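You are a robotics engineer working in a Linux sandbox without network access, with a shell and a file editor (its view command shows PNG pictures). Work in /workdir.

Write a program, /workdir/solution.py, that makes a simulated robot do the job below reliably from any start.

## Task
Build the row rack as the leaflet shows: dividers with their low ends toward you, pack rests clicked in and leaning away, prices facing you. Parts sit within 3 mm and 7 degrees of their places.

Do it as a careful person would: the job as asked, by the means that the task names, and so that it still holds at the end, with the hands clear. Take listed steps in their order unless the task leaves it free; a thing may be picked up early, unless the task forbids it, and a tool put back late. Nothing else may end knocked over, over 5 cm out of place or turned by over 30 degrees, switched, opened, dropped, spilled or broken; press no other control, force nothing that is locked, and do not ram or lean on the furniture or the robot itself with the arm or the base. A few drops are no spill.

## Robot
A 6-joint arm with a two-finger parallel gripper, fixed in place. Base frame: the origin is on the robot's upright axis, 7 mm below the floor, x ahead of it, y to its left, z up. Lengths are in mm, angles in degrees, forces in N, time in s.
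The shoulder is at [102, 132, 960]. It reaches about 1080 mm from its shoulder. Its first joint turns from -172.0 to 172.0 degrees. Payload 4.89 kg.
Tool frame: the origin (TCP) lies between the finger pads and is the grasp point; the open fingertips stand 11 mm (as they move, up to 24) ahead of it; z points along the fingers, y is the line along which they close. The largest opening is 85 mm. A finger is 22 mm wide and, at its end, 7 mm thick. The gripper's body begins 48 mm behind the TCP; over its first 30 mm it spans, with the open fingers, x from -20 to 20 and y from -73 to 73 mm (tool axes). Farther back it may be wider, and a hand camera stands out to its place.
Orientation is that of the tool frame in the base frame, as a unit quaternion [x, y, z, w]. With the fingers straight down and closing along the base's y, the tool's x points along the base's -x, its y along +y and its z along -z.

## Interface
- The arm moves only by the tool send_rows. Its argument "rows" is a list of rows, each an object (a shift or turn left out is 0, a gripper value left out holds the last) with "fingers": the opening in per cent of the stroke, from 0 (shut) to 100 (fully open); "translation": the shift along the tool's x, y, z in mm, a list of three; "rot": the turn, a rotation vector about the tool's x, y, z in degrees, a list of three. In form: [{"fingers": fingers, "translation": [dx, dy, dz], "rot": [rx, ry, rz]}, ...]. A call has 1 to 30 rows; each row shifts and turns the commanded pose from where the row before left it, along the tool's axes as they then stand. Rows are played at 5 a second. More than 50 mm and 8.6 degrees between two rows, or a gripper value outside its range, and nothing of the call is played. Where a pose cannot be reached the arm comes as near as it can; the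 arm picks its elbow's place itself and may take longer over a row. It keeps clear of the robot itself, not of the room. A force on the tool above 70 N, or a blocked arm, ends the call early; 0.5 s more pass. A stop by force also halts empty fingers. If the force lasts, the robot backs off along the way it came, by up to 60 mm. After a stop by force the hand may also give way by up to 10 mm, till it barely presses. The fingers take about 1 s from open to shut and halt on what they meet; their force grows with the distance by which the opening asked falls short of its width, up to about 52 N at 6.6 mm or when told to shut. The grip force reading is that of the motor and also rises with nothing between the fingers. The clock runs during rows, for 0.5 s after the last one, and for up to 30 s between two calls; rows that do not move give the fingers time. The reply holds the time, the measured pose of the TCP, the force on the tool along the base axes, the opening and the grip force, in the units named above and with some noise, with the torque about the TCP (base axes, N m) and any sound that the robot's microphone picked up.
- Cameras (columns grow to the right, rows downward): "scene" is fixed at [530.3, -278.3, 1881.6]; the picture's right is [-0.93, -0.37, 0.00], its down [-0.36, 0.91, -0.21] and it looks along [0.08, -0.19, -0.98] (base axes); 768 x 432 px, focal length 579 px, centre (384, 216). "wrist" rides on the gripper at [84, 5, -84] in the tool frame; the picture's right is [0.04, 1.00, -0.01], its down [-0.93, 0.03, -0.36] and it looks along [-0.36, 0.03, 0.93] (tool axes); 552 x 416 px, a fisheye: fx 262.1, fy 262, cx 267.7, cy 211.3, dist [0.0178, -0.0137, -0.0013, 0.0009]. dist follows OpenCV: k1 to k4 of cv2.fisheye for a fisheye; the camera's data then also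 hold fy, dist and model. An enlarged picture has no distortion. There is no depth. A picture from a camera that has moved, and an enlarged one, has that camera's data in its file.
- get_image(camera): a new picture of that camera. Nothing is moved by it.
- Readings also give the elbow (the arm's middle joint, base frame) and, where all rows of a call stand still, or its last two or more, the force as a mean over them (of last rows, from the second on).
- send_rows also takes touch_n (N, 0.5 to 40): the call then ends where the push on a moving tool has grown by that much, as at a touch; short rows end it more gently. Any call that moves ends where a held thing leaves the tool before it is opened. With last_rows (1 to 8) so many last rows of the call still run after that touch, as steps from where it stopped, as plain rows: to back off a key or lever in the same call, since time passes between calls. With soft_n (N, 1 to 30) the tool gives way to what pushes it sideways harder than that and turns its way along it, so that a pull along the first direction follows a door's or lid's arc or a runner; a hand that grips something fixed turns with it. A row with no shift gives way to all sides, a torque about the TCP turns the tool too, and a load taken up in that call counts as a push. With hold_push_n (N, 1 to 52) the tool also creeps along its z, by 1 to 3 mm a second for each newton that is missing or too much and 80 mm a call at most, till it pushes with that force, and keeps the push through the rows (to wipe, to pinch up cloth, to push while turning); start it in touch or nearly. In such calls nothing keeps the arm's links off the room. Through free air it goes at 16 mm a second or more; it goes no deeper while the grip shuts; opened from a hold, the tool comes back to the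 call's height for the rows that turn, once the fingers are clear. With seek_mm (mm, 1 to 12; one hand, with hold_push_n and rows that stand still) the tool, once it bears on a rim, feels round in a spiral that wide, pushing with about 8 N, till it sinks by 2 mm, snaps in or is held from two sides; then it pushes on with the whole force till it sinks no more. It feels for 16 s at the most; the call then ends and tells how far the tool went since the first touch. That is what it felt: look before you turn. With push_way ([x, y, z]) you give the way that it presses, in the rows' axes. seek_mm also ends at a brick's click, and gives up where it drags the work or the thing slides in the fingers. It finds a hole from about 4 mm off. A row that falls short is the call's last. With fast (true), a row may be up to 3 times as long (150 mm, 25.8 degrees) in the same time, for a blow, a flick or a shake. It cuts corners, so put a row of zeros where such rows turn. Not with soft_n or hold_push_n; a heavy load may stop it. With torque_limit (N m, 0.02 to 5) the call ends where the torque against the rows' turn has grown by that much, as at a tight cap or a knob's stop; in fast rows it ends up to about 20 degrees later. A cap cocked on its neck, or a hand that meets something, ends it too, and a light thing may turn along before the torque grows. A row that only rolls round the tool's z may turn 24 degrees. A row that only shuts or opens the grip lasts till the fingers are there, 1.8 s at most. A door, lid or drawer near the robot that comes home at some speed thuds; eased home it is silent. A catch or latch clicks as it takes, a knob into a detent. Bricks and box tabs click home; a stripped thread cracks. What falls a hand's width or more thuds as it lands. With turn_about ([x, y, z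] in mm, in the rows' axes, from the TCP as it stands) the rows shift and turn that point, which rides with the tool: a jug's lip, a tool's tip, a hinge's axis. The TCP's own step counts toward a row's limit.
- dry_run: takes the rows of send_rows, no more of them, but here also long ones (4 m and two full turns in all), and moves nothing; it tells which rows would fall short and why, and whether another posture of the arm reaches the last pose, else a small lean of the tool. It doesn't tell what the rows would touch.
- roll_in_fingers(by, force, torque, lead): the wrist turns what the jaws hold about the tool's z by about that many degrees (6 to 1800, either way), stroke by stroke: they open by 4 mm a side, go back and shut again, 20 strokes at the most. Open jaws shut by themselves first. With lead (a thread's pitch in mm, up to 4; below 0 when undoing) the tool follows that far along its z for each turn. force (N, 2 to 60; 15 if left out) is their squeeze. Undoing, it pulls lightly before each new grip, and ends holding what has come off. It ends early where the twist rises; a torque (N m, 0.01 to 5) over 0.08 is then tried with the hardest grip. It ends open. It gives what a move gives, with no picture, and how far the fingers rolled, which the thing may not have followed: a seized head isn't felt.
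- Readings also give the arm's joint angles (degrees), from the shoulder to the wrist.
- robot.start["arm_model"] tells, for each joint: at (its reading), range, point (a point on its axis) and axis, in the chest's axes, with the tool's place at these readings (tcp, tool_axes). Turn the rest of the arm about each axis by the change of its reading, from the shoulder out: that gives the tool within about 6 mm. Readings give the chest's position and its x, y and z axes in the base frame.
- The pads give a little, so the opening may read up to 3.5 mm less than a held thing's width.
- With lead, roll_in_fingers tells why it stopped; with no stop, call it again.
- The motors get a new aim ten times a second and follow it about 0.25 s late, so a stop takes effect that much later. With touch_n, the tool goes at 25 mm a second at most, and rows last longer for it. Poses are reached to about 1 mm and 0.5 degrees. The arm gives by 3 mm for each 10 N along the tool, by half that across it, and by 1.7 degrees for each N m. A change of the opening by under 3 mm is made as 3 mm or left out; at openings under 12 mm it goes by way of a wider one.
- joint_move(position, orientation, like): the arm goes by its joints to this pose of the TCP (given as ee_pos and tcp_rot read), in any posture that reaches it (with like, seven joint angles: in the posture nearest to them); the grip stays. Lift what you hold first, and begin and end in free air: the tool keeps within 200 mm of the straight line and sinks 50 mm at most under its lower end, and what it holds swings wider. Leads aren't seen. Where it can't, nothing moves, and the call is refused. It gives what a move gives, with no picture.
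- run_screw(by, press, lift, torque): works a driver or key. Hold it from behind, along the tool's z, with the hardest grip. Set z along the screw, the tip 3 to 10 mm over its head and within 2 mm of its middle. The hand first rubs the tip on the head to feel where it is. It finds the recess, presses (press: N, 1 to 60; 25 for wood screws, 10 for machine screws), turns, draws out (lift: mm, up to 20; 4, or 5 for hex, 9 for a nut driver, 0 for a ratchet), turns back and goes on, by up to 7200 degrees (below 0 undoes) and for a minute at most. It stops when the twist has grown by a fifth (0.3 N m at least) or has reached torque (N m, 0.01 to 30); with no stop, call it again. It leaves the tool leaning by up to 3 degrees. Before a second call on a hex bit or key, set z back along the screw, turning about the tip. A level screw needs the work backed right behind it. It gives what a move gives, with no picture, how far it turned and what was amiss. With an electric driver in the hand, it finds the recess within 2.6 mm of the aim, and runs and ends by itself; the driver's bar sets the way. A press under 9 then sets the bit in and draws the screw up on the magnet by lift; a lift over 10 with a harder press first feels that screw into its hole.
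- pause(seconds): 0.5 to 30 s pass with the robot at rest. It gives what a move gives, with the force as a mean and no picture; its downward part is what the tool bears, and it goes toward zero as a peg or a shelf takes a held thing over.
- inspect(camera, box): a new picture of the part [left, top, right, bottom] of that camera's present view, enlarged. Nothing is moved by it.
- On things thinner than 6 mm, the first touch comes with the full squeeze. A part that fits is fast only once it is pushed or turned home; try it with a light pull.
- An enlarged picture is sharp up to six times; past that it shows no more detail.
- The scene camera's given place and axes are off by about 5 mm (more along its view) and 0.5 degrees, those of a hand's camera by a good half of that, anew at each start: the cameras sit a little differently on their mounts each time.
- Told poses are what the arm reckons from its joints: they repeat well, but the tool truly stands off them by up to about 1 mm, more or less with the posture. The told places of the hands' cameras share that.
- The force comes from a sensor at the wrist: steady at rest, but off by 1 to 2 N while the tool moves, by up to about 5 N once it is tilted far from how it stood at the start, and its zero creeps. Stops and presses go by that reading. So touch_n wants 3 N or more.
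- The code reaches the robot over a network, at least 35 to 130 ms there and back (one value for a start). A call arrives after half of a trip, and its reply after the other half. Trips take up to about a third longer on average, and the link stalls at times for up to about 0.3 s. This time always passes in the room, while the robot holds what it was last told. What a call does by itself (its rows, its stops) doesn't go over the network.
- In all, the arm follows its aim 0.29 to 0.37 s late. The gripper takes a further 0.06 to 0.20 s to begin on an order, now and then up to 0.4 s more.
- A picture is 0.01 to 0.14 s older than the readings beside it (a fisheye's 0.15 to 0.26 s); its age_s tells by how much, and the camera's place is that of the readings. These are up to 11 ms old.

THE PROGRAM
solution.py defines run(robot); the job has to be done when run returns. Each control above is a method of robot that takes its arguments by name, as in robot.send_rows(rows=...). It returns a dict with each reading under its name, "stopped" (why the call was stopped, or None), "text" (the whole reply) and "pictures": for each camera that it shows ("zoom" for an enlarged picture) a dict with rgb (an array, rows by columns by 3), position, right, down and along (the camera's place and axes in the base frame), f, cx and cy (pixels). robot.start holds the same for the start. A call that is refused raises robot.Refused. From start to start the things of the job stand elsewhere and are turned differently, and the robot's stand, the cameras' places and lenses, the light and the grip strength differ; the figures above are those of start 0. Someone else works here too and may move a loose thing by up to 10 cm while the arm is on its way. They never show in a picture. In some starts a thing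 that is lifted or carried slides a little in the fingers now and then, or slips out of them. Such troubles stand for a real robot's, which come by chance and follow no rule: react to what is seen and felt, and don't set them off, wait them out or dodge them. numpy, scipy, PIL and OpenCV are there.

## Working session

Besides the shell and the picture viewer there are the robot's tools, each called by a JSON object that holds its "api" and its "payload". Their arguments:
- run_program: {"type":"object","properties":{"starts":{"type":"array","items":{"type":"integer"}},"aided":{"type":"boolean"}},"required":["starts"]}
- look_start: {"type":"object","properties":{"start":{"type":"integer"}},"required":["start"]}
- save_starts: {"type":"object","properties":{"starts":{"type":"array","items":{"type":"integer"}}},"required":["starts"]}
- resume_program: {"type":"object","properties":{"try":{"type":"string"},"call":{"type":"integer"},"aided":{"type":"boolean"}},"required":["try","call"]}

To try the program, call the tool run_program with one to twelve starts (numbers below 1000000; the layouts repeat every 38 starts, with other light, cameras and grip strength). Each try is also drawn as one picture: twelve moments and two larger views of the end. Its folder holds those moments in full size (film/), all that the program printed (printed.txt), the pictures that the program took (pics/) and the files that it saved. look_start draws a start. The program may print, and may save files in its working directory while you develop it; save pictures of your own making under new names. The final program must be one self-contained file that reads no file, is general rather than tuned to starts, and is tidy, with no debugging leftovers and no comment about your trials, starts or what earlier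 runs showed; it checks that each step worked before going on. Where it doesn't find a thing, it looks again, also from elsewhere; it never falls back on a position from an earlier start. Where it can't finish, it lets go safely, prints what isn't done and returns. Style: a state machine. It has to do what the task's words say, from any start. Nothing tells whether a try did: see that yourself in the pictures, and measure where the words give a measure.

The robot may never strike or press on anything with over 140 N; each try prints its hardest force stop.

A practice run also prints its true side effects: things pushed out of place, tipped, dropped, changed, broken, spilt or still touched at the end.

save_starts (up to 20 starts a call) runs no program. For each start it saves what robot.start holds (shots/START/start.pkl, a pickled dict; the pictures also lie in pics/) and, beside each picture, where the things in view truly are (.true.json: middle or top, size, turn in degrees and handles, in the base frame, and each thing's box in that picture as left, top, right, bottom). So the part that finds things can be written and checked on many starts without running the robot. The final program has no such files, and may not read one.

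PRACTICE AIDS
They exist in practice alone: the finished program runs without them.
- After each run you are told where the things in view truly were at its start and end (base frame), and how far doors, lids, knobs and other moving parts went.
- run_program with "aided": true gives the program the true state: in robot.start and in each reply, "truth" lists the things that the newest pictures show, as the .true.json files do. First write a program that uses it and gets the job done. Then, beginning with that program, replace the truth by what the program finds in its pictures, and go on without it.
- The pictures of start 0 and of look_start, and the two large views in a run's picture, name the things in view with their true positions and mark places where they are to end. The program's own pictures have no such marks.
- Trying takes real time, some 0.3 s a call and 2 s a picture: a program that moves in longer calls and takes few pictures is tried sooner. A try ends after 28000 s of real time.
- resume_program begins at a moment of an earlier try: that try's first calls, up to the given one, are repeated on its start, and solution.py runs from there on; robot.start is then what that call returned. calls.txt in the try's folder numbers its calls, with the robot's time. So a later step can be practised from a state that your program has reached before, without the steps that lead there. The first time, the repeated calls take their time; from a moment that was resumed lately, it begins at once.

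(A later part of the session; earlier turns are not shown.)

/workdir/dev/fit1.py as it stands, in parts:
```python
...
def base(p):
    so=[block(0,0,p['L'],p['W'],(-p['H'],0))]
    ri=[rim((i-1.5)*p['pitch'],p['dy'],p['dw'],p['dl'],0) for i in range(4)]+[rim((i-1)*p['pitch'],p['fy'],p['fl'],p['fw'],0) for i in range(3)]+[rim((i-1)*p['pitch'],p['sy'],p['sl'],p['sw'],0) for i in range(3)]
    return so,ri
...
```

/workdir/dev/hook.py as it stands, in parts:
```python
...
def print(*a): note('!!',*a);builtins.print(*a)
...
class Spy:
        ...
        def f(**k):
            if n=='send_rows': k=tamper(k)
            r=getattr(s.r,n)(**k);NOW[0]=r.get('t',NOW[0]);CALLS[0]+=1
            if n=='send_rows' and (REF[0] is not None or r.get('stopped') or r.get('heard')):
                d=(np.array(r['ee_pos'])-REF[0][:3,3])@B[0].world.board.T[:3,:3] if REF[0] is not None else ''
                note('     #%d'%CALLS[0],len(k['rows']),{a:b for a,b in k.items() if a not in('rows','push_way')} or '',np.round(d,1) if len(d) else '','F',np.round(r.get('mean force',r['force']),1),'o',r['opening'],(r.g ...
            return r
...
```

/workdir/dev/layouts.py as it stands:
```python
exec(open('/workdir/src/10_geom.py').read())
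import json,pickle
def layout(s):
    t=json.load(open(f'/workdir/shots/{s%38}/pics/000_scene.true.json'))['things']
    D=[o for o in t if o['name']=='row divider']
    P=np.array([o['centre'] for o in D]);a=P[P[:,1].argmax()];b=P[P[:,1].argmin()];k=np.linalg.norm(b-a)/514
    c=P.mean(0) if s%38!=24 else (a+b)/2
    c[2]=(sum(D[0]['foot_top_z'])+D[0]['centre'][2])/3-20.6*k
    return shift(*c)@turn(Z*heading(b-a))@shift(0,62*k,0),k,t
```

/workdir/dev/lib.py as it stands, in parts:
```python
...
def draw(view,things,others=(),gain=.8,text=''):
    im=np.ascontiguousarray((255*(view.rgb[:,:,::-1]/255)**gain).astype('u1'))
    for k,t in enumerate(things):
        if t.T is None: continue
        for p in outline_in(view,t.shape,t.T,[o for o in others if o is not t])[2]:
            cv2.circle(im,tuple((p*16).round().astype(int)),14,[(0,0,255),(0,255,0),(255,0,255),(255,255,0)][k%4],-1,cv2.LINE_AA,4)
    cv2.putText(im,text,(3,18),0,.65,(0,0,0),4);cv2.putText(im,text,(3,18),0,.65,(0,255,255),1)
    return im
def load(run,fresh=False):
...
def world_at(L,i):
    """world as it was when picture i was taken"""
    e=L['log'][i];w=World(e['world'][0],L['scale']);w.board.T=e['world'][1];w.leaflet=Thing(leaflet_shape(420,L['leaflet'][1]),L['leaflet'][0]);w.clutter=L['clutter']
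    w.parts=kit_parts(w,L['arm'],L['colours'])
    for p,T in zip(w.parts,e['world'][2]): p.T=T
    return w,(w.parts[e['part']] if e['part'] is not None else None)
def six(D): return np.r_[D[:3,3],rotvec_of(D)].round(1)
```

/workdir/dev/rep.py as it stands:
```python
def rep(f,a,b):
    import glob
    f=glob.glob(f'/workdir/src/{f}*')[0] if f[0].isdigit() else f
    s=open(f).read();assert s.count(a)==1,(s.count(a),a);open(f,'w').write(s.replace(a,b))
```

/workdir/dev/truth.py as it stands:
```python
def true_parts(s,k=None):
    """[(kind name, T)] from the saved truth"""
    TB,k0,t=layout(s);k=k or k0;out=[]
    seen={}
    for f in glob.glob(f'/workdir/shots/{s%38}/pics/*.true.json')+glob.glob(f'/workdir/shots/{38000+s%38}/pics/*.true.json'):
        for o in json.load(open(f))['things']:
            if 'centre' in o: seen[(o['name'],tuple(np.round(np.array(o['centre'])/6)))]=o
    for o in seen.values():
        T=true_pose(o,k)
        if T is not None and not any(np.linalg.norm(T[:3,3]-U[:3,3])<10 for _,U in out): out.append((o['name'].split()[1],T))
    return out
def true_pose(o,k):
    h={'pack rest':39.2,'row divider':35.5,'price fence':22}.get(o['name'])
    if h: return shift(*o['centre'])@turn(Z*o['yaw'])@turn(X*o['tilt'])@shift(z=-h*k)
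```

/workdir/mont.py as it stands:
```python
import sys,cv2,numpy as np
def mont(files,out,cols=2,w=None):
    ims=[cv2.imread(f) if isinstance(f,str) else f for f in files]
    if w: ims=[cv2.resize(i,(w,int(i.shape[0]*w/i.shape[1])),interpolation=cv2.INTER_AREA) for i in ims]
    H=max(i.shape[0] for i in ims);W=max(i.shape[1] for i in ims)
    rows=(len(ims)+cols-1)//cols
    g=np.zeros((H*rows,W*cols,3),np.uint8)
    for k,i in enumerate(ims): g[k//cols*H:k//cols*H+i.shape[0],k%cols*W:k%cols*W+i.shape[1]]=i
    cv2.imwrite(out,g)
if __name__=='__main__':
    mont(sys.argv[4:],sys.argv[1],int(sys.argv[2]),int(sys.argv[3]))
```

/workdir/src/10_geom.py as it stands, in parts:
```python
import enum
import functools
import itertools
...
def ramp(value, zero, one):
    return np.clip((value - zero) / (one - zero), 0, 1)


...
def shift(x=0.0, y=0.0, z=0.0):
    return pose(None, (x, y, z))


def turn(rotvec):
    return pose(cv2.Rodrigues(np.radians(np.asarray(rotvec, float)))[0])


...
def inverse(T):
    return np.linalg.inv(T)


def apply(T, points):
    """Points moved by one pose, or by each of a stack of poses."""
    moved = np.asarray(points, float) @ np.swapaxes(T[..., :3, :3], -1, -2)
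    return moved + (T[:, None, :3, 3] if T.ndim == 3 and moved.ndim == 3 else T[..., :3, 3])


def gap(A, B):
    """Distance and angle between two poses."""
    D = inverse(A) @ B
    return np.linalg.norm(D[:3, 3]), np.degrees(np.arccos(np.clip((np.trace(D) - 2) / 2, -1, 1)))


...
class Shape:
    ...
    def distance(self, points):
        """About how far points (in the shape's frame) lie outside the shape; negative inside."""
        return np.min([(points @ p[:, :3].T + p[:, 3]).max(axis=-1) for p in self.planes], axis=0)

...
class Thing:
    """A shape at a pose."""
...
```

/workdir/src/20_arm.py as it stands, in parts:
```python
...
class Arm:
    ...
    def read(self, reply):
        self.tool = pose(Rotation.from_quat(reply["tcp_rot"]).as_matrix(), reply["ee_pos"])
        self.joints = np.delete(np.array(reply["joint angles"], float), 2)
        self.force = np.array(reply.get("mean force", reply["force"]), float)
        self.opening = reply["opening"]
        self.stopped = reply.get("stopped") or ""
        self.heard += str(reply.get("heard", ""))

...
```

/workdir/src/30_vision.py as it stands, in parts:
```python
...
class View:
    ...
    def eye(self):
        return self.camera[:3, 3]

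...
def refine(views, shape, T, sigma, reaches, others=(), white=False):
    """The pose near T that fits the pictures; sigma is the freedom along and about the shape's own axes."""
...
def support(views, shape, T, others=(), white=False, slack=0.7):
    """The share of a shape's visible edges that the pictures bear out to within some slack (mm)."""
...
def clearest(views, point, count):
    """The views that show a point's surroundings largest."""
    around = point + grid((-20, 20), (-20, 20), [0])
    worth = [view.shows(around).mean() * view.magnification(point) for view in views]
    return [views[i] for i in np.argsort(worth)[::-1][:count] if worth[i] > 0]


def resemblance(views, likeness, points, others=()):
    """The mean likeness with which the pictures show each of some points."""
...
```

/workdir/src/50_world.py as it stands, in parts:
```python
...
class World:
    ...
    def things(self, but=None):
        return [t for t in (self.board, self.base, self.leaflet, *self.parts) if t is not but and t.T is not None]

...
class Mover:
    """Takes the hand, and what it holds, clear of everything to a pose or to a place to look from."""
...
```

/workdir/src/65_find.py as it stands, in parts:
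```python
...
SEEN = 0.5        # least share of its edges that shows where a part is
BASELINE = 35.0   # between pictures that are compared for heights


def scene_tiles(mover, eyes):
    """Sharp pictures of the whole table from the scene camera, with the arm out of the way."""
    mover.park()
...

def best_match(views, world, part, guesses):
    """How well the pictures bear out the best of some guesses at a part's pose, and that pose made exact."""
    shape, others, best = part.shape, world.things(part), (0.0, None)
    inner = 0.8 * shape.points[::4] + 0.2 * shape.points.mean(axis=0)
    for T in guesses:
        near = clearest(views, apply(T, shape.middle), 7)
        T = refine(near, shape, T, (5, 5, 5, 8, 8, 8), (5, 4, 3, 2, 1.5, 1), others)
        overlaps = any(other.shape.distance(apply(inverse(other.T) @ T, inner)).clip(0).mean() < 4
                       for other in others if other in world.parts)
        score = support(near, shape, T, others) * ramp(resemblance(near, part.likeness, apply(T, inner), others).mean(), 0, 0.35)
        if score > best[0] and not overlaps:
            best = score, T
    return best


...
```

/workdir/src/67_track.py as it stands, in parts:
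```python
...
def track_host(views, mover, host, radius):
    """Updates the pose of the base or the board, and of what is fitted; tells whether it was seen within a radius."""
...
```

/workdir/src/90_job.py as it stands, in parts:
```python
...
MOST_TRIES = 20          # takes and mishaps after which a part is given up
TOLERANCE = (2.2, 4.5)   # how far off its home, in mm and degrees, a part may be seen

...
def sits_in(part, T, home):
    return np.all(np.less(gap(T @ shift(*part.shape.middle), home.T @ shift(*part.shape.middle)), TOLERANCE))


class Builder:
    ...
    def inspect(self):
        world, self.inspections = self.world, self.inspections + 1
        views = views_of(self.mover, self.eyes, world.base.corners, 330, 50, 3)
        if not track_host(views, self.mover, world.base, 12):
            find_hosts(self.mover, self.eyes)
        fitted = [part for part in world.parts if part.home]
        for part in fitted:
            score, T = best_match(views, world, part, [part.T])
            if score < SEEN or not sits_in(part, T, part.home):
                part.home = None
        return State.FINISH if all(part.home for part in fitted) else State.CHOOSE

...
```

View /tmp/m.png

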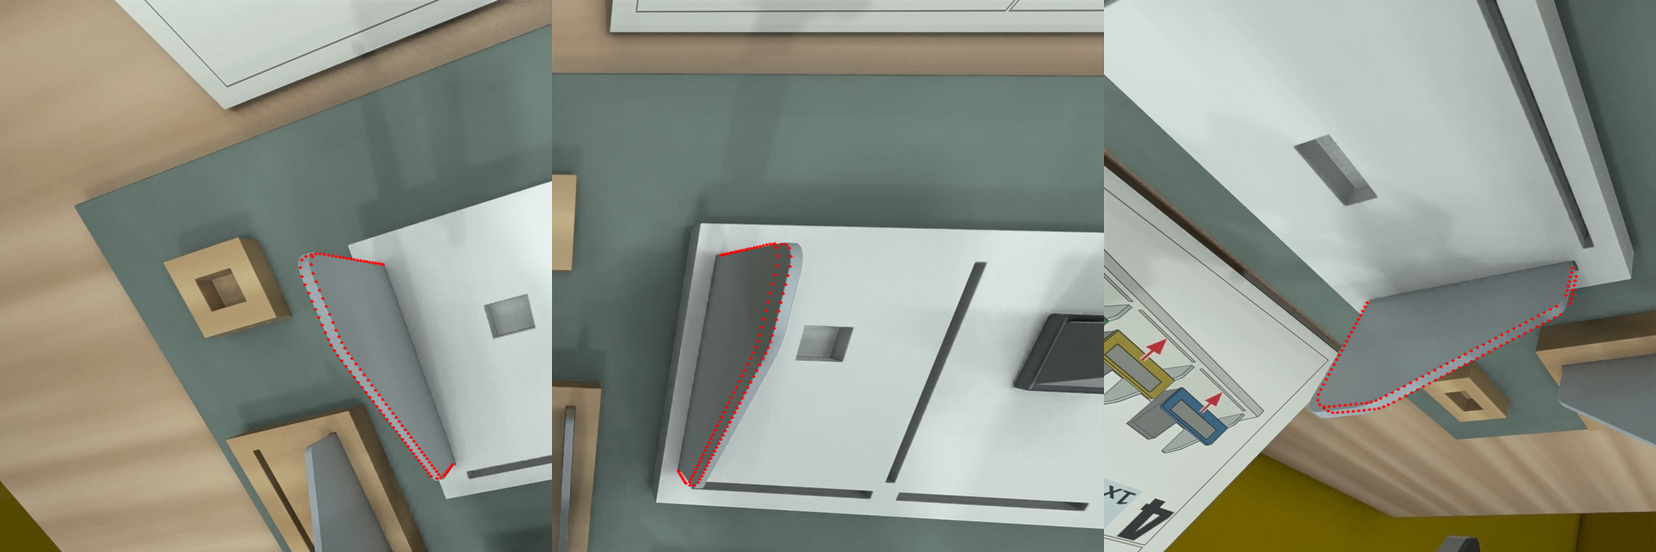

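```bash
cd /workdir && grep -E "off place|host|lower|click|took" runs/026_start38005/trace.txt | cut -c1-130 | tail -62
```

```text
 441.2   lower True [ 0.6  0.7 -0.2 -0.2 -0.2  0.1]
 451.4   off place [ 0.8  0.7  0.1 -0.4  0.1  0.2]
 467.0   took [-0.1  0.   0.2  0.  -0.2  0. ]
 474.7   host True [86] [0.92 0.17 0.41] [-0.3  0.2  0.  -0.  -0.   0. ]
 483.0   lower True [-0.3  0.7  0.5 -0.9 -0.4  0.7]
 494.5   off place [-0.1  0.2  0.1  0.  -0.3 -0.2]
 508.9   took [ 0.5  0.  -0.1  0.   0.   0. ]
 517.4   host True [92] [0.97 0.97 0.1 ] [-0.2 -0.1 -0.  -0.  -0.   0.2]
 532.1   lower True [ 0.1 -0.3 -0.5 -0.1 -0.1  0. ]
 539.4   click True
 549.6   host True [96, 97, 98] [0.95 0.95 0.46] [-0.2 -0.5 -0.1 -0.  -0.  -0.1]
 549.6   off place [-0.3  0.  -0.3 -0.4  0.4  1.2]
 572.7   took [-0.7  0.   0.   0.  -0.1  0. ]
 581.8   host True [103] [0.97 0.97 0.67] [-0.2  0.2 -0.  -0.  -0.   0.1]
 587.6   lower True [ 1.2 -0.4 -0.7 -0.1 -0.5  0. ]
 599.7   host True [104, 105, 106] [0.78 0.78 0.61] [-0.4  0.6 -0.1  0.   0.   0.2]
 599.7   off place [ 0.7 -0.5 -1.   1.6 -0.1 -0.4]
 619.6   took [-0.4  0.   0.4  0.   0.1  0. ]
 623.6   host True [111] [0.97 0.97 0.56] [ 0.8 -0.2 -0.  -0.  -0.  -0.2]
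 629.4   lower True [ 0.2 -0.4 -1.  -0.2 -0.1  0.1]
 641.5   host True [112, 113, 114] [0.99 0.99 0.75] [-0.1  0.2 -0.1  0.  -0.  -0.1]
 641.5   off place [-0.2 -0.1  0.   3.1  0.  -0.1]
 666.9   took [ 0.5  0.   1.3  0.  -0.1  0. ]
 675.3   host True [119] [0.96 0.52 0.63] [ 0.9  0.5  0.   0.  -0.   0. ]
 681.1   lower True [ 0.7 -0.3 -0.  -0.1 -0.   0.1]
 691.7   host True [120, 121, 122] [0.97 0.97 0.64] [-0.2  0.2  0.  -0.  -0.   0. ]
 691.7   off place [ 0.8 -0.3  0.3 -0.1 -0.1 -0.2]
 711.8   took [-1.   0.   0.4  0.   0.4  0. ]
 720.2   host True [127] [0.96 0.96 0.22] [ 0.2 -0.5 -0.  -0.   0.   0. ]
 740.1   lower True [-7.7  1.  -0.2 -0.6 -0.  -2. ]
 754.9   host True [128, 129, 130] [0.15 0.95 0.69] [-2.6 -6.1 -0.   0.  -0.  -2.3]
 754.9   off place [ 0.1 -0.1  0.   3.3 -0.2  0. ]
 774.8   took [ 0.7  0.  -0.6  0.   0.   0. ]
 778.1   host True [135] [0.96 0.55 0.31] [ 1.1 -1.1  0.   0.   0.   0.1]
 783.8   lower True [-0.2 -0.  -0.6 -0.2  0.1  0. ]
 794.4   host True [136, 137, 138] [0.88 0.75 0.23] [-0.8  0.2 -0.   0.  -0.   0. ]
 794.4   off place [ 0.3  0.6 -0.6  0.7 -0.  -0.1]
 813.0   took [ 0.4  0.   0.6  0.  -0.   0. ]
 816.0   host True [143] [0.95 0.95 0.66] [ 1.2  0.3  0.   0.   0.  -0.2]
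 821.7   lower True [-0.2  0.2 -0.5 -0.2 -0.1 -0.1]
 832.1   host True [144, 145, 146] [0.9  0.9  0.53] [-1.  -0.1  0.  -0.  -0.   0.1]
 832.1   off place [ 0.2  0.3 -0.4  0.   0.  -0.2]
 855.5   took [-0.4  0.   0.5  0.   0.1  0. ]
 863.5   host True [151] [0.93 0.93 0.93] [ 0.4  0.6  0.   0.  -0.  -0. ]
 869.1   lower True [ 0.2 -0.2 -0.2  0.1  0.  -0.1]
 879.3   host True [152, 153, 154] [0.92 0.92 0.39] [ 0.2  0.   0.  -0.  -0.  -0.1]
 879.3   off place [-0.4  0.6 -0.2 -1.7 -0.1  0.1]
 889.5   host True [155, 156, 157] [0.77 0.77 0.51] [-1.1 -0.5 -0.   0.   0.   0.1]
 899.5   host True [158, 159, 160] [0.9  0.9  0.64] [-0.4  0.1 -0.   0.  -0.  -0.2]
 909.3   host True [161, 162, 163] [0.97 0.97 0.7 ] [ 1.   0.3 -0.   0.   0.   0.1]
 918.3   host True [164, 165, 166] [0.96 0.61 0.6 ] [ 0.4 -0.3 -0.   0.   0.   0.1]
 918.3   off place [-0.3 -0.  -0.6 -2.6 -0.1 -0.1]
 927.7   host True [167, 168, 169] [0.94 0.94 0.51] [-0.4  0.2 -0.   0.  -0.  -0.1]
 937.9   host True [170, 171, 172] [0.79 0.5  0.79] [-0.5 -1.  -0.  -0.  -0.  -0.1]
 947.5   host True [173, 174, 175] [0.91 0.91 0.22] [ 0.2  0.7 -0.   0.  -0.   0.2]
 956.5   host True [176, 177, 178] [0.92 0.92 0.63] [ 0.7  0.7 -0.  -0.   0.  -0.1]
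 966.3   host True [179, 180, 181] [0.95 0.95 0.56] [ 0.  -0.2  0.  -0.   0.  -0.1]
 976.7   host True [182, 183, 184] [0.94 0.94 0.51] [-0.5 -0.4  0.  -0.   0.   0.1]
 985.8   host True [185, 186, 187] [0.99 0.99 0.6 ] [-0.4 -0.1 -0.   0.  -0.  -0.1]
 995.3   host True [188, 189, 190] [0.85 0.85 0.64] [ 0.6  0.9  0.  -0.  -0.   0. ]
1004.0   host True [191, 192, 193] [0.95 0.92 0.64] [ 0.7 -0.5  0.  -0.   0.   0.1]
1004.0   off place [-0.8  0.3 -0.2 -2.1  0.1 -0. ]
```

```bash
cd /workdir && awk '$1>720 && $1<746' runs/026_start38005/trace.txt | cut -c1-170;  awk '$1>880 && $1<890' runs/026_start38005/trace.txt | cut -c1-170; for r in runs/026*; do echo $r $(grep -c INSPECT $r/trace.txt) $(grep -c seek_mm $r/trace.txt); done; grep -h -B1 seek_mm runs/026*/trace.txt | cut -c1-150
```

```text
 720.2   host True [127] [0.96 0.96 0.22] [ 0.2 -0.5 -0.  -0.   0.   0. ]
 721.7      #374 3  [-0.5  0.7 31.5] F [-0.3  0.9  0.3] o 3.6  
 723.4      #375 5 {'touch_n': 6} [-0.3  0.9 14.8] F [-0.4  0.6 -0.2] o 3.6  
 725.0      #376 11 {'touch_n': 6} [0.1 1.1 9.1] F [-0.6  0.4 -0.4] o 3.6 stopped in row 5: the force on the tool ch 
 740.1      #377 5 {'hold_push_n': 9, 'seek_mm': 3} [-1.9 -7.7 -0.2] F [-0.3  0.3  7. ] o 3.6  
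 740.1   lower True [-7.7  1.  -0.2 -0.6 -0.  -2. ]
 741.4      #378 3  [-2.7 -8.2  0.4] F [-4.2 -4.3  0.6] o 3.6  
 742.7      #379 3  [-2.5 -8.1  0.4] F [-2.3 -2.7  0.2] o 3.6  
 744.0      #380 3  [-2.2 -8.   0.3] F [-1.  -0.3  0.2] o 3.6  
 745.2      #381 1  [-2.5 -8.1  0.3] F [-0.6  0.6  0. ] o 16.0  
 889.5   host True [155, 156, 157] [0.77 0.77 0.51] [-1.1 -0.5 -0.   0.   0.   0.1]
 889.5   match 0.82 [155, 156, 157] [ 97.5   6.  -10.2  -0.6   1.   -0.5] vs guess [ 0.2  0.2 -0.2 -0.6  1.   1.9]
 889.5   match 0.77 [155, 156, 157] [ -0.4  10.6 -10.4  -0.4   0.1  -1.3] vs guess [ 0.4  0.6 -0.4 -0.4  0.1  1.1]
 889.5   match 0.86 [155, 156, 157] [-98.8  15.  -10.   -0.2  -0.   -3.1] vs guess [ 0.2  0.9 -0.1 -0.1 -0.1 -0.7]
 889.5   match 0.90 [155, 156, 157] [-149.1    2.6   -9.7    2.7    2.9   87.6] vs guess [1.1 0.4 0.2 3.6 0.2 0.1]
 889.5   match 0.76 [155, 156, 157] [-49.9  -2.9 -14.8  -0.7   1.1  86.1] vs guess [-0.1 -0.6 -4.9  0.2  1.1 -1.5]
 889.5   match 0.91 [155, 156, 157] [147.3 -10.2 -10.7  -2.7  -2.6  87.8] vs guess [ 1.  -1.5 -0.7 -3.4 -0.1  0.3]
 889.5   match 0.76 [155, 156, 157] [ 48.3  -6.2 -14.5   1.9   1.1  86.7] vs guess [ 0.8 -0.7 -4.5  1.9 -0.5 -0.8]
 889.5   match 0.94 [155, 156, 157] [-101.9  -53.5  -10.7    0.4    0.5   -2.4] vs guess [-0.1  0.5 -0.8  0.4  0.5  0. ]
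 889.5   match 0.92 [155, 156, 157] [ -3.  -57.8 -10.8   0.3   0.2  -2.7] vs guess [ 0.8  0.4 -0.8  0.3  0.2 -0.2]
 889.5   match 0.40 [155, 156, 157] [ 94.9 -60.4 -12.9   3.4   0.2  -2.2] vs guess [ 0.5  2.  -3.   3.4  0.3  0.2]
 889.5 CHOOSE  real 863
 889.5 LOCATE 4 real 863
runs/026_start38000 3 3
runs/026_start38001 3 4
runs/026_start38003 1 2
runs/026_start38005 3 6
runs/026_start38006 3 7
runs/026_start42 3 3
 317.4      #171 11 {'touch_n': 6} [-0.4  0.2  9.6] F [0.1 2.4 0.7] o 34.0 stopped in row 6: the force on the tool ch 
 320.5      #172 5 {'hold_push_n': 9, 'seek_mm': 3} [-0.8 -1.   0.8] F [-0.3  3.9  5.6] o 34.0 stopped in row 5: it sank and bears again, 
--
 467.2      #245 11 {'touch_n': 6} [-0.3 -0.3  9. ] F [0.6 1.2 0.2] o 34.0 stopped in row 6: the force on the tool ch 
 485.1      #246 5 {'hold_push_n': 9, 'seek_mm': 3} [-2.1  0.2  1. ] F [0.6 2.7 6.3] o 34.0  
--
 590.6      #303 11 {'touch_n': 6} [-0.3  0.5  7.8] F [-1.3 -1.2 -1.2] o 3.6 stopped in row 6: the force on the tool ch 
 608.5      #304 5 {'hold_push_n': 9, 'seek_mm': 3} [ 0.  -2.5 -0.6] F [-1.4 -1.5  6.2] o 4.1  
--
 265.4      #150 11 {'touch_n': 6} [ 0.3 -0.4  9.2] F [ 1.   0.1 -0.2] o 35.2 stopped in row 6: the force on the tool ch 
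 268.7      #151 5 {'hold_push_n': 9, 'seek_mm': 3} [ 0.3 -1.6  0.6] F [-0.   0.7  6. ] o 35.2 stopped in row 5: it sank and bears again, 
--
 393.8      #219 11 {'touch_n': 6} [-0.6  0.2  9.8] F [ 0.7 -0.2  1.8] o 35.2 stopped in row 5: the force on the tool ch 
 397.2      #220 5 {'hold_push_n': 9, 'seek_mm': 3} [ 0.2 -1.6 -0. ] F [-0.3  0.5  6.2] o 35.2 stopped in row 5: it sank and bears again, 
--
 491.6      #274 11 {'touch_n': 6} [0.3 0.1 9.8] F [-0.1 -0.5  0.7] o 4.0 stopped in row 6: the force on the tool ch 
 502.0      #275 5 {'hold_push_n': 9, 'seek_mm': 3} [ 2.6 -1.6 -0. ] F [-0.3 -0.6  8. ] o 4.0 stopped in row 5: it sank and bears again, 
--
 820.5      #446 11 {'touch_n': 6} [ 0.  -0.1  9.2] F [-1.5 -1.3  1. ] o 4.0 stopped in row 6: the force on the tool ch 
 823.2      #447 5 {'hold_push_n': 9, 'seek_mm': 3} [ 0.3 -0.1 -0.6] F [-1.8 -1.9  6.2] o 4.0 stopped in row 5: it sank and bears again, 
--
 622.1      #294 11 {'touch_n': 6} [0.1 0.3 9.8] F [ 1.4 -1.4 -1.2] o 35.6 stopped in row 4: the force on the tool ch 
 640.7      #295 5 {'hold_push_n': 9, 'seek_mm': 3} [-0.6 -2.3  0.2] F [ 0.5 -0.4  4.7] o 35.6  
--
 781.5      #366 11 {'touch_n': 6} [-0.1  0.2  9.2] F [ 1.8 -1.4 -1.8] o 35.6 stopped in row 5: the force on the tool ch 
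 799.7      #367 5 {'hold_push_n': 9, 'seek_mm': 3} [-0.9 -0.5  0.2] F [ 0.9 -0.9  5.1] o 35.6  
--
 189.1      #103 11 {'touch_n': 6} [-0.9 -0.3  9.1] F [ 1.3 -2.3 -0.7] o 33.2 stopped in row 5: the force on the tool ch 
 195.2      #104 5 {'hold_push_n': 9, 'seek_mm': 3} [-0. -2.  0.] F [-0.3 -0.7  5.3] o 33.2 stopped in row 5: it sank and bears again, 
--
 235.2      #125 11 {'touch_n': 6} [-0.2  0.3  7.8] F [-0.2  0.9 -0.3] o 33.2 stopped in row 6: the force on the tool ch 
 244.4      #126 5 {'hold_push_n': 9, 'seek_mm': 3} [1.7 0.6 1.3] F [0.1 0.9 7.2] o 33.2 stopped in row 5: it sank and bears again, 
--
 338.4      #176 11 {'touch_n': 6} [-0.3  0.3  9.1] F [ 1.9 -2.5 -1.2] o 33.2 stopped in row 5: the force on the tool ch 
 343.3      #177 5 {'hold_push_n': 9, 'seek_mm': 3} [ 0.8 -1.4  0.3] F [ 1.  -0.2  4.8] o 33.2 stopped in row 5: it sank and bears again, 
--
 383.2      #198 11 {'touch_n': 6} [-0.4 -0.   7.2] F [ 0.2  0.4 -0.1] o 33.2 stopped in row 7: the force on the tool ch 
 391.8      #199 5 {'hold_push_n': 9, 'seek_mm': 3} [ 2.2 -0.2  0.7] F [-0.3  0.1  7. ] o 33.2 stopped in row 5: it sank and bears again, 
--
 479.8      #246 11 {'touch_n': 6} [ 0.7 -0.6  8.4] F [ 2.2 -2.3 -1.5] o 33.6 stopped in row 5: the force on the tool ch 
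 483.0      #247 5 {'hold_push_n': 9, 'seek_mm': 3} [ 1.1 -1.6  0.1] F [ 1.2 -1.2  4.2] o 33.6 stopped in row 5: it sank and bears again, 
--
 725.0      #376 11 {'touch_n': 6} [0.1 1.1 9.1] F [-0.6  0.4 -0.4] o 3.6 stopped in row 5: the force on the tool ch 
 740.1      #377 5 {'hold_push_n': 9, 'seek_mm': 3} [-1.9 -7.7 -0.2] F [-0.3  0.3  7. ] o 3.6  
--
 266.7      #145 11 {'touch_n': 6} [0.1 0.1 6.8] F [-2.   3.3 -1.8] o 33.3 stopped in row 6: the force on the tool ch 
 269.3      #146 5 {'hold_push_n': 9, 'seek_mm': 3} [-0.1 -0.9 -1.2] F [-1.5  3.3  3.1] o 33.3 stopped in row 5: it sank and bears again, 
--
 308.5      #167 11 {'touch_n': 6} [0.3 0.5 7.3] F [ 0.6 -0.8 -0.9] o 33.6 stopped in row 6: the force on the tool ch 
 316.6      #168 5 {'hold_push_n': 9, 'seek_mm': 3} [-1.2  2.5  1.3] F [0.1 0.  7.2] o 33.3 stopped in row 5: it sank and bears again, 
--
 425.1      #222 11 {'touch_n': 6} [-0.7 -0.2  9. ] F [-2.5  3.  -0.9] o 33.3 stopped in row 6: the force on the tool ch 
 430.5      #223 5 {'hold_push_n': 9, 'seek_mm': 3} [-0.1  1.5 -1. ] F [-3.1  3.2  5.2] o 33.3 stopped in row 5: it sank and bears again, 
--
 481.3      #248 11 {'touch_n': 6} [0.  0.7 8.8] F [ 0.7 -0.2 -0.5] o 33.3 stopped in row 6: the force on the tool ch 
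 483.8      #249 5 {'hold_push_n': 9, 'seek_mm': 3} [0.  1.5 1.9] F [ 0.5 -0.6  5.2] o 33.3 stopped in row 5: it sank and bears again, 
--
 764.6      #387 11 {'touch_n': 6} [0.3 0.8 8.3] F [-0.4 -0.5 -0.7] o 3.6 stopped in row 6: the force on the tool ch 
 767.2      #388 5 {'hold_push_n': 9, 'seek_mm': 3} [ 0.8  0.9 -0.7] F [-0.5  0.7  4.8] o 3.6 stopped in row 5: it sank and bears again, 
--
 841.6      #431 11 {'touch_n': 6} [ 0.5 -0.3  8.7] F [1.4 0.4 0. ] o 3.6 stopped in row 6: the force on the tool ch 
 845.0      #432 5 {'hold_push_n': 9, 'seek_mm': 3} [-0.6  0.2 -1.1] F [1.4 1.  5.2] o 3.6 stopped in row 5: it sank and bears again, 
--
 883.0      #457 11 {'touch_n': 6} [-0.9  0.4  8. ] F [0.6 0.4 0.3] o 3.6 stopped in row 6: the force on the tool ch 
 886.1      #458 5 {'hold_push_n': 9, 'seek_mm': 3} [-1.1  0.3 -1.1] F [1.4 1.8 5.3] o 3.6 stopped in row 5: it sank and bears again, 
--
 307.3      #168 11 {'touch_n': 6} [-0.  -1.2  9.3] F [ 0.3  1.9 -2. ] o 34.6 stopped in row 5: the force on the tool ch 
 310.7      #169 5 {'hold_push_n': 9, 'seek_mm': 3} [ 0.1 -2.   0.7] F [-0.2  2.1  4.1] o 34.6 stopped in row 5: it sank and bears again, 
--
 442.1      #239 11 {'touch_n': 6} [0.2 0.  9.5] F [-2.9  2.7  2.1] o 34.6 stopped in row 5: the force on the tool ch 
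 445.5      #240 5 {'hold_push_n': 9, 'seek_mm': 3} [-0.2 -2.1  0.1] F [-0.2  1.8  3.7] o 34.6 stopped in row 5: it sank and bears again, 
--
 769.6      #416 11 {'touch_n': 6} [-0.1  0.3  8.9] F [0.5 0.1 0. ] o 3.5 stopped in row 6: the force on the tool ch 
 772.7      #417 5 {'hold_push_n': 9, 'seek_mm': 3} [-0.6 -0.  -0.5] F [0.7 0.8 5.7] o 3.5 stopped in row 5: it sank and bears again, 
```

```bash
cd /workdir && cat > /tmp/e.py <<'E'
exec(open('/workdir/dev/rep.py').read())
rep('65','''    shape, others, best = part.shape, world.things(part), (0.0, None)
    inner = 0.8 * shape.points[::4] + 0.2 * shape.points.mean(axis=0)
    for T in guesses:
        near = clearest(views, apply(T, shape.middle), 7)
        T = refine(near, shape, T, (5, 5, 5, 8, 8, 8), (5, 4, 3, 2, 1.5, 1), others)
        overlaps = any(other.shape.distance(apply(inverse(other.T) @ T, inner)).clip(0).mean() < 4
                       for other in others if other in world.parts)
        score = support(near, shape, T, others) * ramp(resemblance(near, part.likeness, apply(T, inner), others).mean(), 0, 0.35)
        if score > best[0] and not overlaps:
            best = score, T
    return best
''','''    shape, others = part.shape, world.things(part)
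    inner = 0.8 * shape.points[::4] + 0.2 * shape.points.mean(axis=0)

    def match(T, reaches):
        near = clearest(views, apply(T, shape.middle), 7)
        T = refine(near, shape, T, (5, 5, 5, 8, 8, 8), reaches, others)
        overlaps = any(other.shape.distance(apply(inverse(other.T) @ T, inner)).clip(0).mean() < 4
                       for other in others if other in world.parts)
        coloured = ramp(resemblance(near, part.likeness, apply(T, inner), others).mean(), 0, 0.35)
        return Match(support(near, shape, T, others) * coloured * (not overlaps), T)

    best = best_of(match(T, reaches) for T in guesses for reaches in (COARSE, FINE))
    for _ in range(2):
        if 0.3 < best.score < 0.88:   # the fit may have caught an edge next to the right one
            steps = np.vstack([np.eye(3), -np.eye(3)]) * 2.5
            best = best_of([best, *(match(best.T @ shift(*step), FINE) for step in steps)])
    return best
''')
rep('65','''def best_match(''','''def best_of(matches):
    return max(matches, key=lambda match: match.score, default=Match(0.0, None))


def best_match(''')
rep('65','''BASELINE = 35.0   # between pictures that are compared for heights
''','''BASELINE = 35.0   # between pictures that are compared for heights
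COARSE, FINE = (5, 4, 3, 2, 1.5, 1), (2, 2, 1.5, 1)

Match = collections.namedtuple("Match", "score T")
''')
rep('10','import enum\n','import collections\nimport enum\n')
rep('90','best_match(views, world, part, [part.T])','best_match(views, world, part, [part.T @ turn(X * lean) for lean in (-3, 0, 3)])')
rep('90','(2.2, 4.5)','(2.6, 5.5)')
E
python /tmp/e.py; cat > dev/t_inspect.py <<'E'
exec(open('/workdir/dev/lib.py').read())
for d in sorted(glob.glob('runs/'+sys.argv[1])):
    L=load(d[5:]);I=[i for i,e in enumerate(L['log']) if e['tag']=='inspect']
    for i in I[::3]:
        w,_=world_at(L,i);V=[L['view'](j) for j in range(i,i+3)];m=Mover(L['arm'],L['eyes']);m.world=w;t=time.time()
        for p in w.parts:
            h=min(p.homes,key=lambda h:gap(h.T,p.T)[0]);p.home=h if gap(h.T,p.T)[0]<10 else None
        track_host(V,m,w.base,12);o=''
        for p in w.parts:
            if p.home:
                s,T=best_match(V,w,p,[p.T@turn(X*l) for l in (-3,0,3)]);o+=' %.2f(%.1f,%.0f)'%(s,*gap(T@shift(*p.shape.middle),p.home.T@shift(*p.shape.middle)))+('!' if s<SEEN or not sits_in(p,T,p.home) else '')
        print(d[-2:],o,'%.0fs'%(time.time()-t),flush=True)
E
python dev/t_inspect.py '026*0[013]' & python dev/t_inspect.py '026*[562]'; wait
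```

```text
05  0.84(1.3,1) 0.78(1.2,2) 0.88(1.1,1) 0.90(2.1,4) 0.89(2.2,3) 0.91(1.3,3) 0.92(2.5,3) 0.94(0.9,1) 0.92(1.2,0) 0.88(1.4,4) 4s
00  0.85(0.7,1) 0.82(0.8,1) 0.85(1.0,1) 0.86(0.6,2) 0.84(2.9,2)! 0.92(1.6,3) 0.82(0.9,0) 0.81(1.6,2) 0.89(0.5,1) 0.64(1.5,3) 8s
05  0.81(1.2,1) 0.83(0.6,1) 0.84(0.7,0) 0.88(2.3,4) 0.87(2.0,3) 0.89(1.4,4) 0.90(1.9,3) 0.94(0.4,0) 0.94(0.5,0) 0.95(0.9,3) 6s
00  0.86(0.8,1) 0.81(0.9,2) 0.87(0.8,0) 0.90(1.2,2) 0.85(2.4,2) 0.89(2.1,4) 0.77(0.7,1) 0.81(1.7,2) 0.83(3.1,4)! 0.57(1.5,2) 8s
05  0.82(0.9,0) 0.84(1.0,2) 0.88(0.9,3) 0.85(2.4,3) 0.82(2.1,3) 0.81(1.3,4) 0.82(1.9,4) 0.94(0.5,0) 0.91(0.5,0) 0.88(1.2,3) 7s
00  0.81(0.9,2) 0.77(0.7,2) 0.85(0.7,1) 0.84(0.7,1) 0.80(0.4,1) 0.89(1.7,3) 0.83(1.0,0) 0.80(0.6,1) 0.83(0.6,1) 0.67(1.3,3) 8s
06  0.82(1.7,0) 0.86(1.9,0) 0.84(1.5,0) 0.86(2.3,1) 0.81(3.7,0)! 0.85(2.9,4)! 0.80(6.9,2)! 0.93(1.6,0) 0.92(1.5,1) 0.87(1.0,1) 8s
01  0.75(0.7,1) 0.73(1.3,0) 0.84(0.4,1) 0.85(3.9,3)! 0.83(1.2,2) 0.85(1.6,0) 0.80(1.7,1) 0.91(0.9,1) 0.95(0.9,1) 0.81(0.9,1) 8s
06  0.82(1.0,1) 0.85(0.9,1) 0.87(0.6,1) 0.90(0.9,0) 0.88(1.6,0) 0.82(2.3,4) 0.84(1.2,1) 0.88(3.2,3)! 0.83(4.5,1)! 0.62(2.0,2) 8s
01  0.84(1.0,1) 0.85(0.7,1) 0.84(1.1,1) 0.86(2.6,2) 0.81(1.5,1) 0.76(0.8,1) 0.86(1.3,0) 0.96(0.8,1) 0.93(0.8,1) 0.80(1.0,1) 8s
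06  0.83(1.4,0) 0.86(1.6,0) 0.83(1.4,0) 0.86(2.0,1) 0.80(3.4,1)! 0.81(3.1,0)! 0.80(6.1,2)! 0.93(0.9,0) 0.92(0.9,1) 0.88(0.7,1) 7s
01  0.87(0.7,1) 0.81(0.9,3) 0.87(1.1,1) 0.85(2.6,3) 0.84(0.5,3) 0.88(0.9,1) 0.74(0.8,0) 0.88(1.7,1) 0.91(1.2,1) 0.79(1.1,2) 8s
42  0.84(0.6,0) 0.81(1.3,1) 0.86(0.9,1) 0.82(1.5,3) 0.78(4.4,4)! 0.84(1.1,0) 0.78(1.5,4) 0.81(1.4,1) 0.75(0.8,1) 0.79(2.3,3) 9s
03  0.83(0.8,1) 0.88(0.8,1) 0.83(1.8,4) 0.90(1.0,0) 0.88(1.0,2) 0.83(1.3,3) 0.95(0.5,0) 0.98(0.8,2) 0.76(0.5,0) 6s
42  0.80(0.7,1) 0.85(1.3,0) 0.87(0.8,0) 0.86(1.9,3) 0.73(4.4,2)! 0.79(0.3,1) 0.81(1.6,4) 0.88(1.0,1) 0.90(0.6,1) 0.88(0.7,2) 8s
42  0.75(0.7,2) 0.85(1.2,0) 0.86(0.7,0) 0.85(1.6,3) 0.77(4.9,4)! 0.74(0.2,1) 0.82(1.5,4) 0.88(1.0,1) 0.88(0.6,1) 0.87(0.3,2) 8s
```

```bash
cd /workdir && cat > /tmp/b.py <<'E'
exec(open('/workdir/dev/lib.py').read())
ims=[]
for r in ('026_start38006','026_start42'):
    L=load(r);i=[i for i,e in enumerate(L['log']) if e['tag']=='inspect'][0]
    w,_=world_at(L,i);V=[L['view'](j) for j in range(i,i+3)];m=Mover(L['arm'],L['eyes']);m.world=w
    for p in w.parts: p.home=min(p.homes,key=lambda h:gap(h.T,p.T)[0])
    track_host(V,m,w.base,12);th=[]
    for p in w.parts:
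        s,T=best_match(V,w,p,[p.T@turn(X*l) for l in (-3,0,3)]);th.append(Thing(p.shape,T));print(round(s,2),six(inverse(p.T)@T))
    print([apply(inverse(w.base.T),v.eye).round() for v in V])
    ims+=[draw(v,th,th+[w.base]) for v in V]
mont(ims,'/tmp/m.png',3)
E
python /tmp/b.py
```

```text
0.82 [-0.9  0.6 -1.  -0.2 -0.4  0. ]
0.86 [-1.6  0.3 -0.6 -0.3 -0.2  0.1]
0.84 [-1.3 -0.  -0.4 -0.4 -0.1 -0. ]
0.86 [0.2 2.9 0.3 0.9 0.2 0.1]
0.81 [ 1.8  0.1 -3.3  0.1 -0.2  0.3]
0.85 [ 0.9  2.2 -2.7  3.8  0.1  0. ]
0.8 [ 0.6  1.6 -6.2 -1.7  0.7 -0.1]
0.93 [-1.4 -0.6 -0.6 -0.2  0.3 -0. ]
0.92 [-1.1 -0.7 -0.9 -0.6 -0.1  0.1]
0.87 [-0.7  0.8 -0.8  1.4  0.2  0.4]
[array([150.,  31., 279.]), array([-93.,  84., 293.]), array([  13., -136.,  288.])]
0.84 [ 0.2  0.   0.6 -0.2 -0.1  0.4]
0.81 [-1.2  0.9 -0.2  0.2  0.2 -0.8]
0.86 [-0.5  0.6  0.5 -0.1  0.2 -0.5]
0.82 [ 1.   0.9  0.7  3.4 -0.4 -0.9]
0.78 [ 0.6 -0.1 -3.4 -3.8  1.4  0.5]
0.84 [-0.7 -0.3 -0.6 -0.2 -0.2  0.1]
0.78 [ 0.6  0.7 -0.3  3.6 -0.4 -0.1]
0.81 [-0.8 -0.   0.9 -0.8 -0.5  0.4]
0.75 [-0.3  1.1  0.4  1.3 -0.2  0.3]
0.79 [ 0.2 -1.5 -2.3 -2.8 -0.1 -0.3]
[array([-55., 130., 292.]), array([138., -10., 290.]), array([ 183., -179.,  198.])]
```

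View /tmp/m.png

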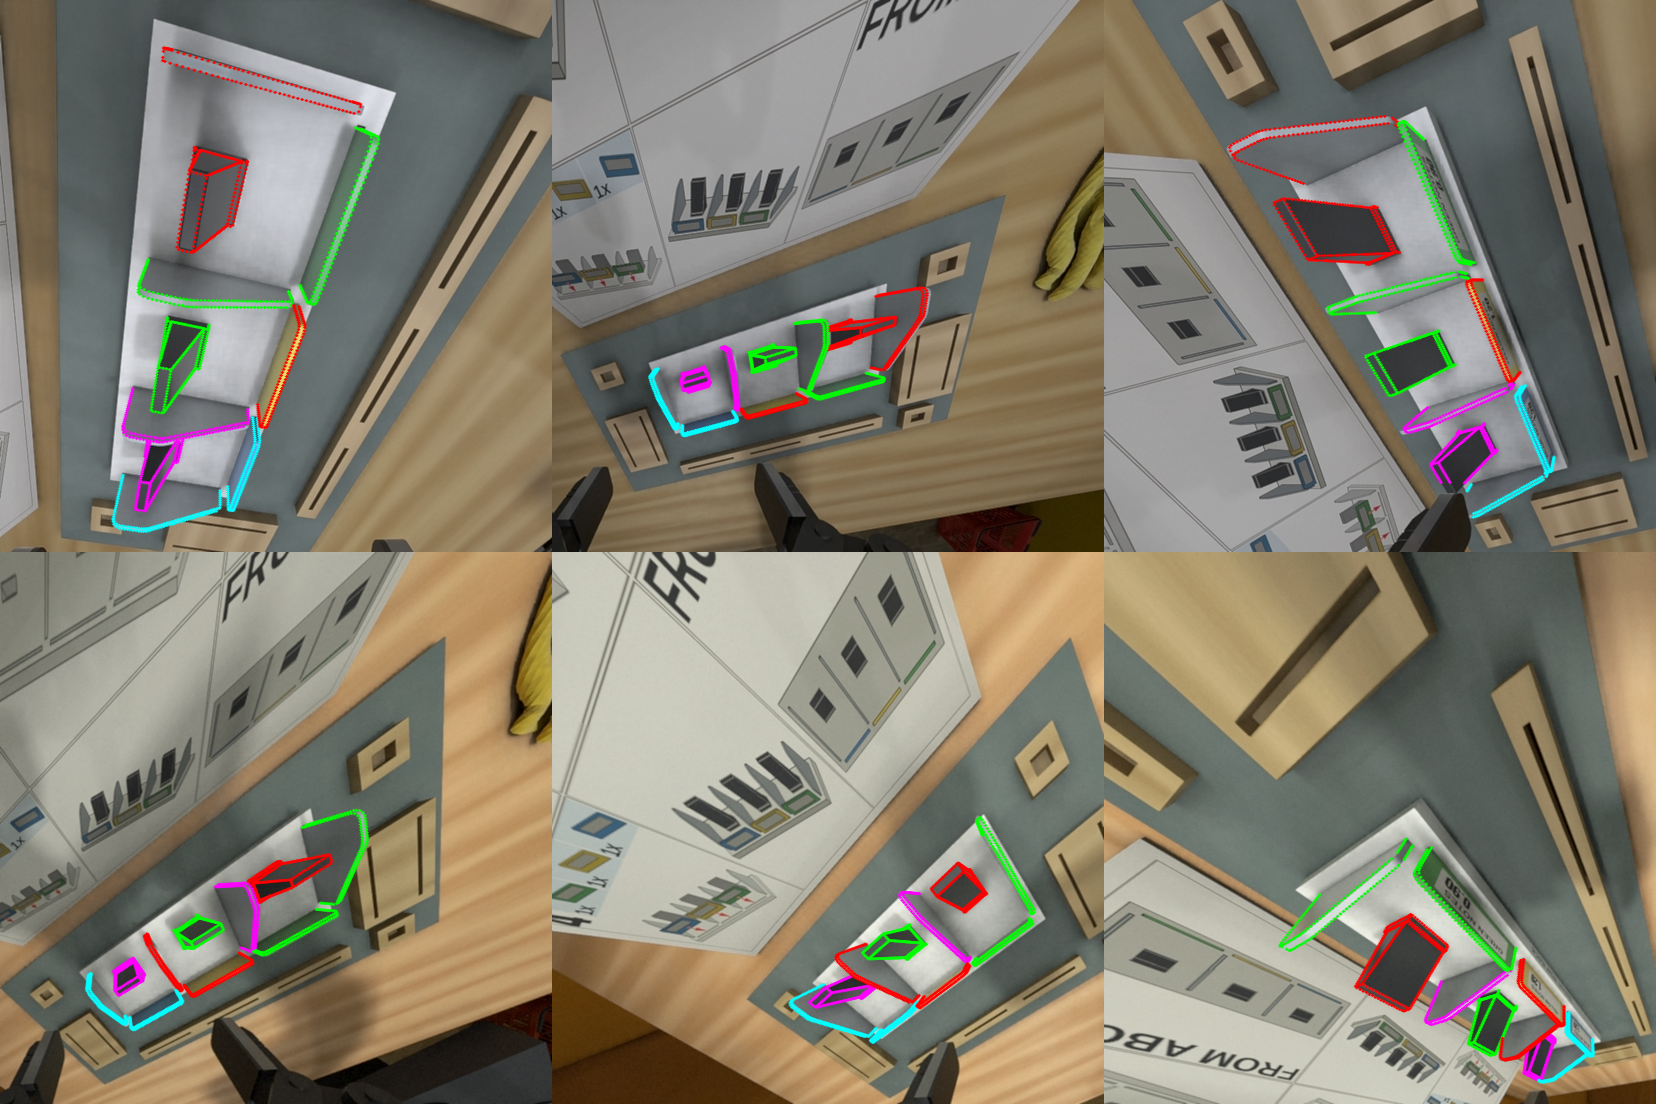

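```bash
cd /workdir && grep -h -A1 "LOCATE" runs/026*/trace.txt | grep match | awk '{print $3}' | sort -n | head -24 | tr '\n' ' '; echo; grep -h "still" runs/026*/trace.txt | awk '{print $5}' | sort -n | head -12 | tr '\n' ' '; echo; grep -h " load " runs/026*/trace.txt | tr -d '[]' | awk '{d=sqrt($7^2+$8^2+$9^2);a=sqrt($10^2+$11^2+$12^2); printf "%s/%.1f/%.1f ",$3,d,a}'; echo; grep -h " host " runs/026*/trace.txt | awk -F'[][]' '{split($4,a," ");m=a[1];if(a[2]>m)m=a[2];if(a[3]>m)m=a[3];print m}' | sort -n | head -12 | tr '\n' ' '; grep -h -B8 "click" runs/026_start42/trace.txt | cut -c1-130
```

```text
0.65 0.77 0.79 0.82 0.83 0.83 0.83 0.84 0.85 0.86 0.86 0.86 0.86 0.86 0.87 0.87 0.87 0.87 0.87 0.87 0.87 0.87 0.87 0.87 
0.77 0.77 0.82 0.84 0.84 0.85 0.85 0.85 0.86 0.86 0.86 0.86 
0.88/0.6/0.5 0.93/1.4/0.7 0.90/1.4/0.5 0.87/2.4/2.3 0.94/1.7/0.3 0.90/1.1/0.4 0.92/0.9/0.5 0.94/2.1/0.6 0.90/0.5/1.1 0.84/0.4/2.4 0.91/1.1/0.5 0.88/0.7/1.9 0.85/2.0/2.4 0.90/1.0/0.3 0.89/0.9/0.5 0.84/2.1/1.3 0.90/1.0/0.1 0.84/0.4/1.3 0.88/0.9/1.8 0.80/1.1/3.8 0.80/0.4/0.5 0.87/0.5/0.9 0.91/0.9/1.4 0.81/0.7/2.7 0.88/0.8/0.5 0.92/0.5/3.3 0.84/9.6/10.2 0.81/0.4/1.1 0.76/1.1/1.5 0.91/1.6/0.8 0.90/1.6/2.3 0.75/0.7/0.2 0.92/1.6/0.5 0.82/0.4/0.2 0.80/0.6/2.0 0.93/1.0/3.4 0.80/0.9/1.1 0.93/1.3/0.9 0.90/0.4/1.0 0.92/0.3/0.3 0.90/0.4/0.1 0.91/0.5/0.4 0.94/5.4/4.4 0.87/3.7/3.3 0.93/2.0/3.9 0.73/2.4/3.0 0.78/0.5/0.8 0.79/0.8/2.8 0.89/0.9/0.2 0.87/2.6/2.3 0.79/1.0/1.8 0.91/0.3/0.9 0.96/1.3/0.9 0.78/0.4/2.5 0.91/0.7/0.1 
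0.67 0.68 0.7 0.72 0.73 0.74 0.74 0.74 0.75 0.76 0.76 0.76  214.8      #118 5 {'touch_n': 6} [ 0.3 -0.3 15.2] F [-0.2  0.1 -0.2] o 34.6  
 217.1      #119 11 {'touch_n': 6} [0.2 0.3 1.3] F [-0.2 -0.1  0.1] o 34.6 stopped in row 9: the force on the tool ch 
 217.1   lower True [ 0.3  0.2  1.3 -0.2 -0.1  0. ]
 218.8      #120 5 {'hold_push_n': 20} [0.2 0.9 0.8] F [-3.1  1.1 16.9] o 34.6  
 220.5      #121 5 {'hold_push_n': 30} [-0.   0.4  0.3] F [-6.2  1.3 27.4] o 34.6  snap
 221.8      #122 3  [0.  0.3 0.3] F [ 3.6 -0.   2.5] o 34.6  
 223.2      #123 3  [0.  0.3 0.3] F [ 2.6 -1.9  0.5] o 34.6  
 224.7      #124 3  [0.1 0.4 0.3] F [ 0.2 -0.7  0.2] o 34.6  
 224.7   click True
--
 351.2      #189 3  [-0.   0.  31.9] F [0.1 0.1 0.1] o 34.6  
 352.9      #190 5 {'touch_n': 6} [-0.2  0.6 15. ] F [0.3 0.  0. ] o 34.6  
 355.3      #191 11 {'touch_n': 6} [-0.1  0.4  1.3] F [ 0.7 -0.3  0.8] o 34.6 stopped in row 9: the force on the tool ch 
 355.3   lower True [ 0.1  0.2  1.3 -0.1 -0.2 -0.1]
 357.0      #192 5 {'hold_push_n': 20} [-0.3  1.   0.9] F [-2.6  0.3 15.6] o 34.6  
 358.7      #193 5 {'hold_push_n': 30} [-0.   0.3 -0.1] F [-6.4  0.4 27.2] o 34.6  snap
 360.0      #194 3  [ 0.   0.1 -0. ] F [3.8 0.3 2.6] o 34.6  
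 361.3      #195 3  [-0.   0.2 -0. ] F [1.3 0.1 0.8] o 34.6  
 361.3   click True
--
 484.3   load 0.91 [91] in tool [ 0.2 -0.4 -0.6  0.   0.  -0.1]
 486.0      #260 3  [-0.4 -1.1 31.6] F [ 0.1  0.1 -0.2] o 34.6  
 487.7      #261 5 {'touch_n': 6} [-0.5 -0.5 14. ] F [0.1 0.1 0.1] o 34.6  
 489.9      #262 11 {'touch_n': 6} [-0.4 -0.5  1.4] F [ 1.1 -0.7  0.4] o 34.6 stopped in row 8: the force on the tool ch 
 489.9   lower True [-0.5 -0.3  1.4  0.1  0.1 -0.1]
 491.6      #263 5 {'hold_push_n': 20} [-0.2  0.3  0.2] F [ 0.1 -0.7 15. ] o 34.6  snap
 492.9      #264 3  [-0.1  0.1  0.3] F [ 3.6 -0.4  3.6] o 34.6  
 494.1      #265 3  [-0.1  0.2  0.3] F [ 0.7 -0.7  0.3] o 34.6  
 494.1   click True
```

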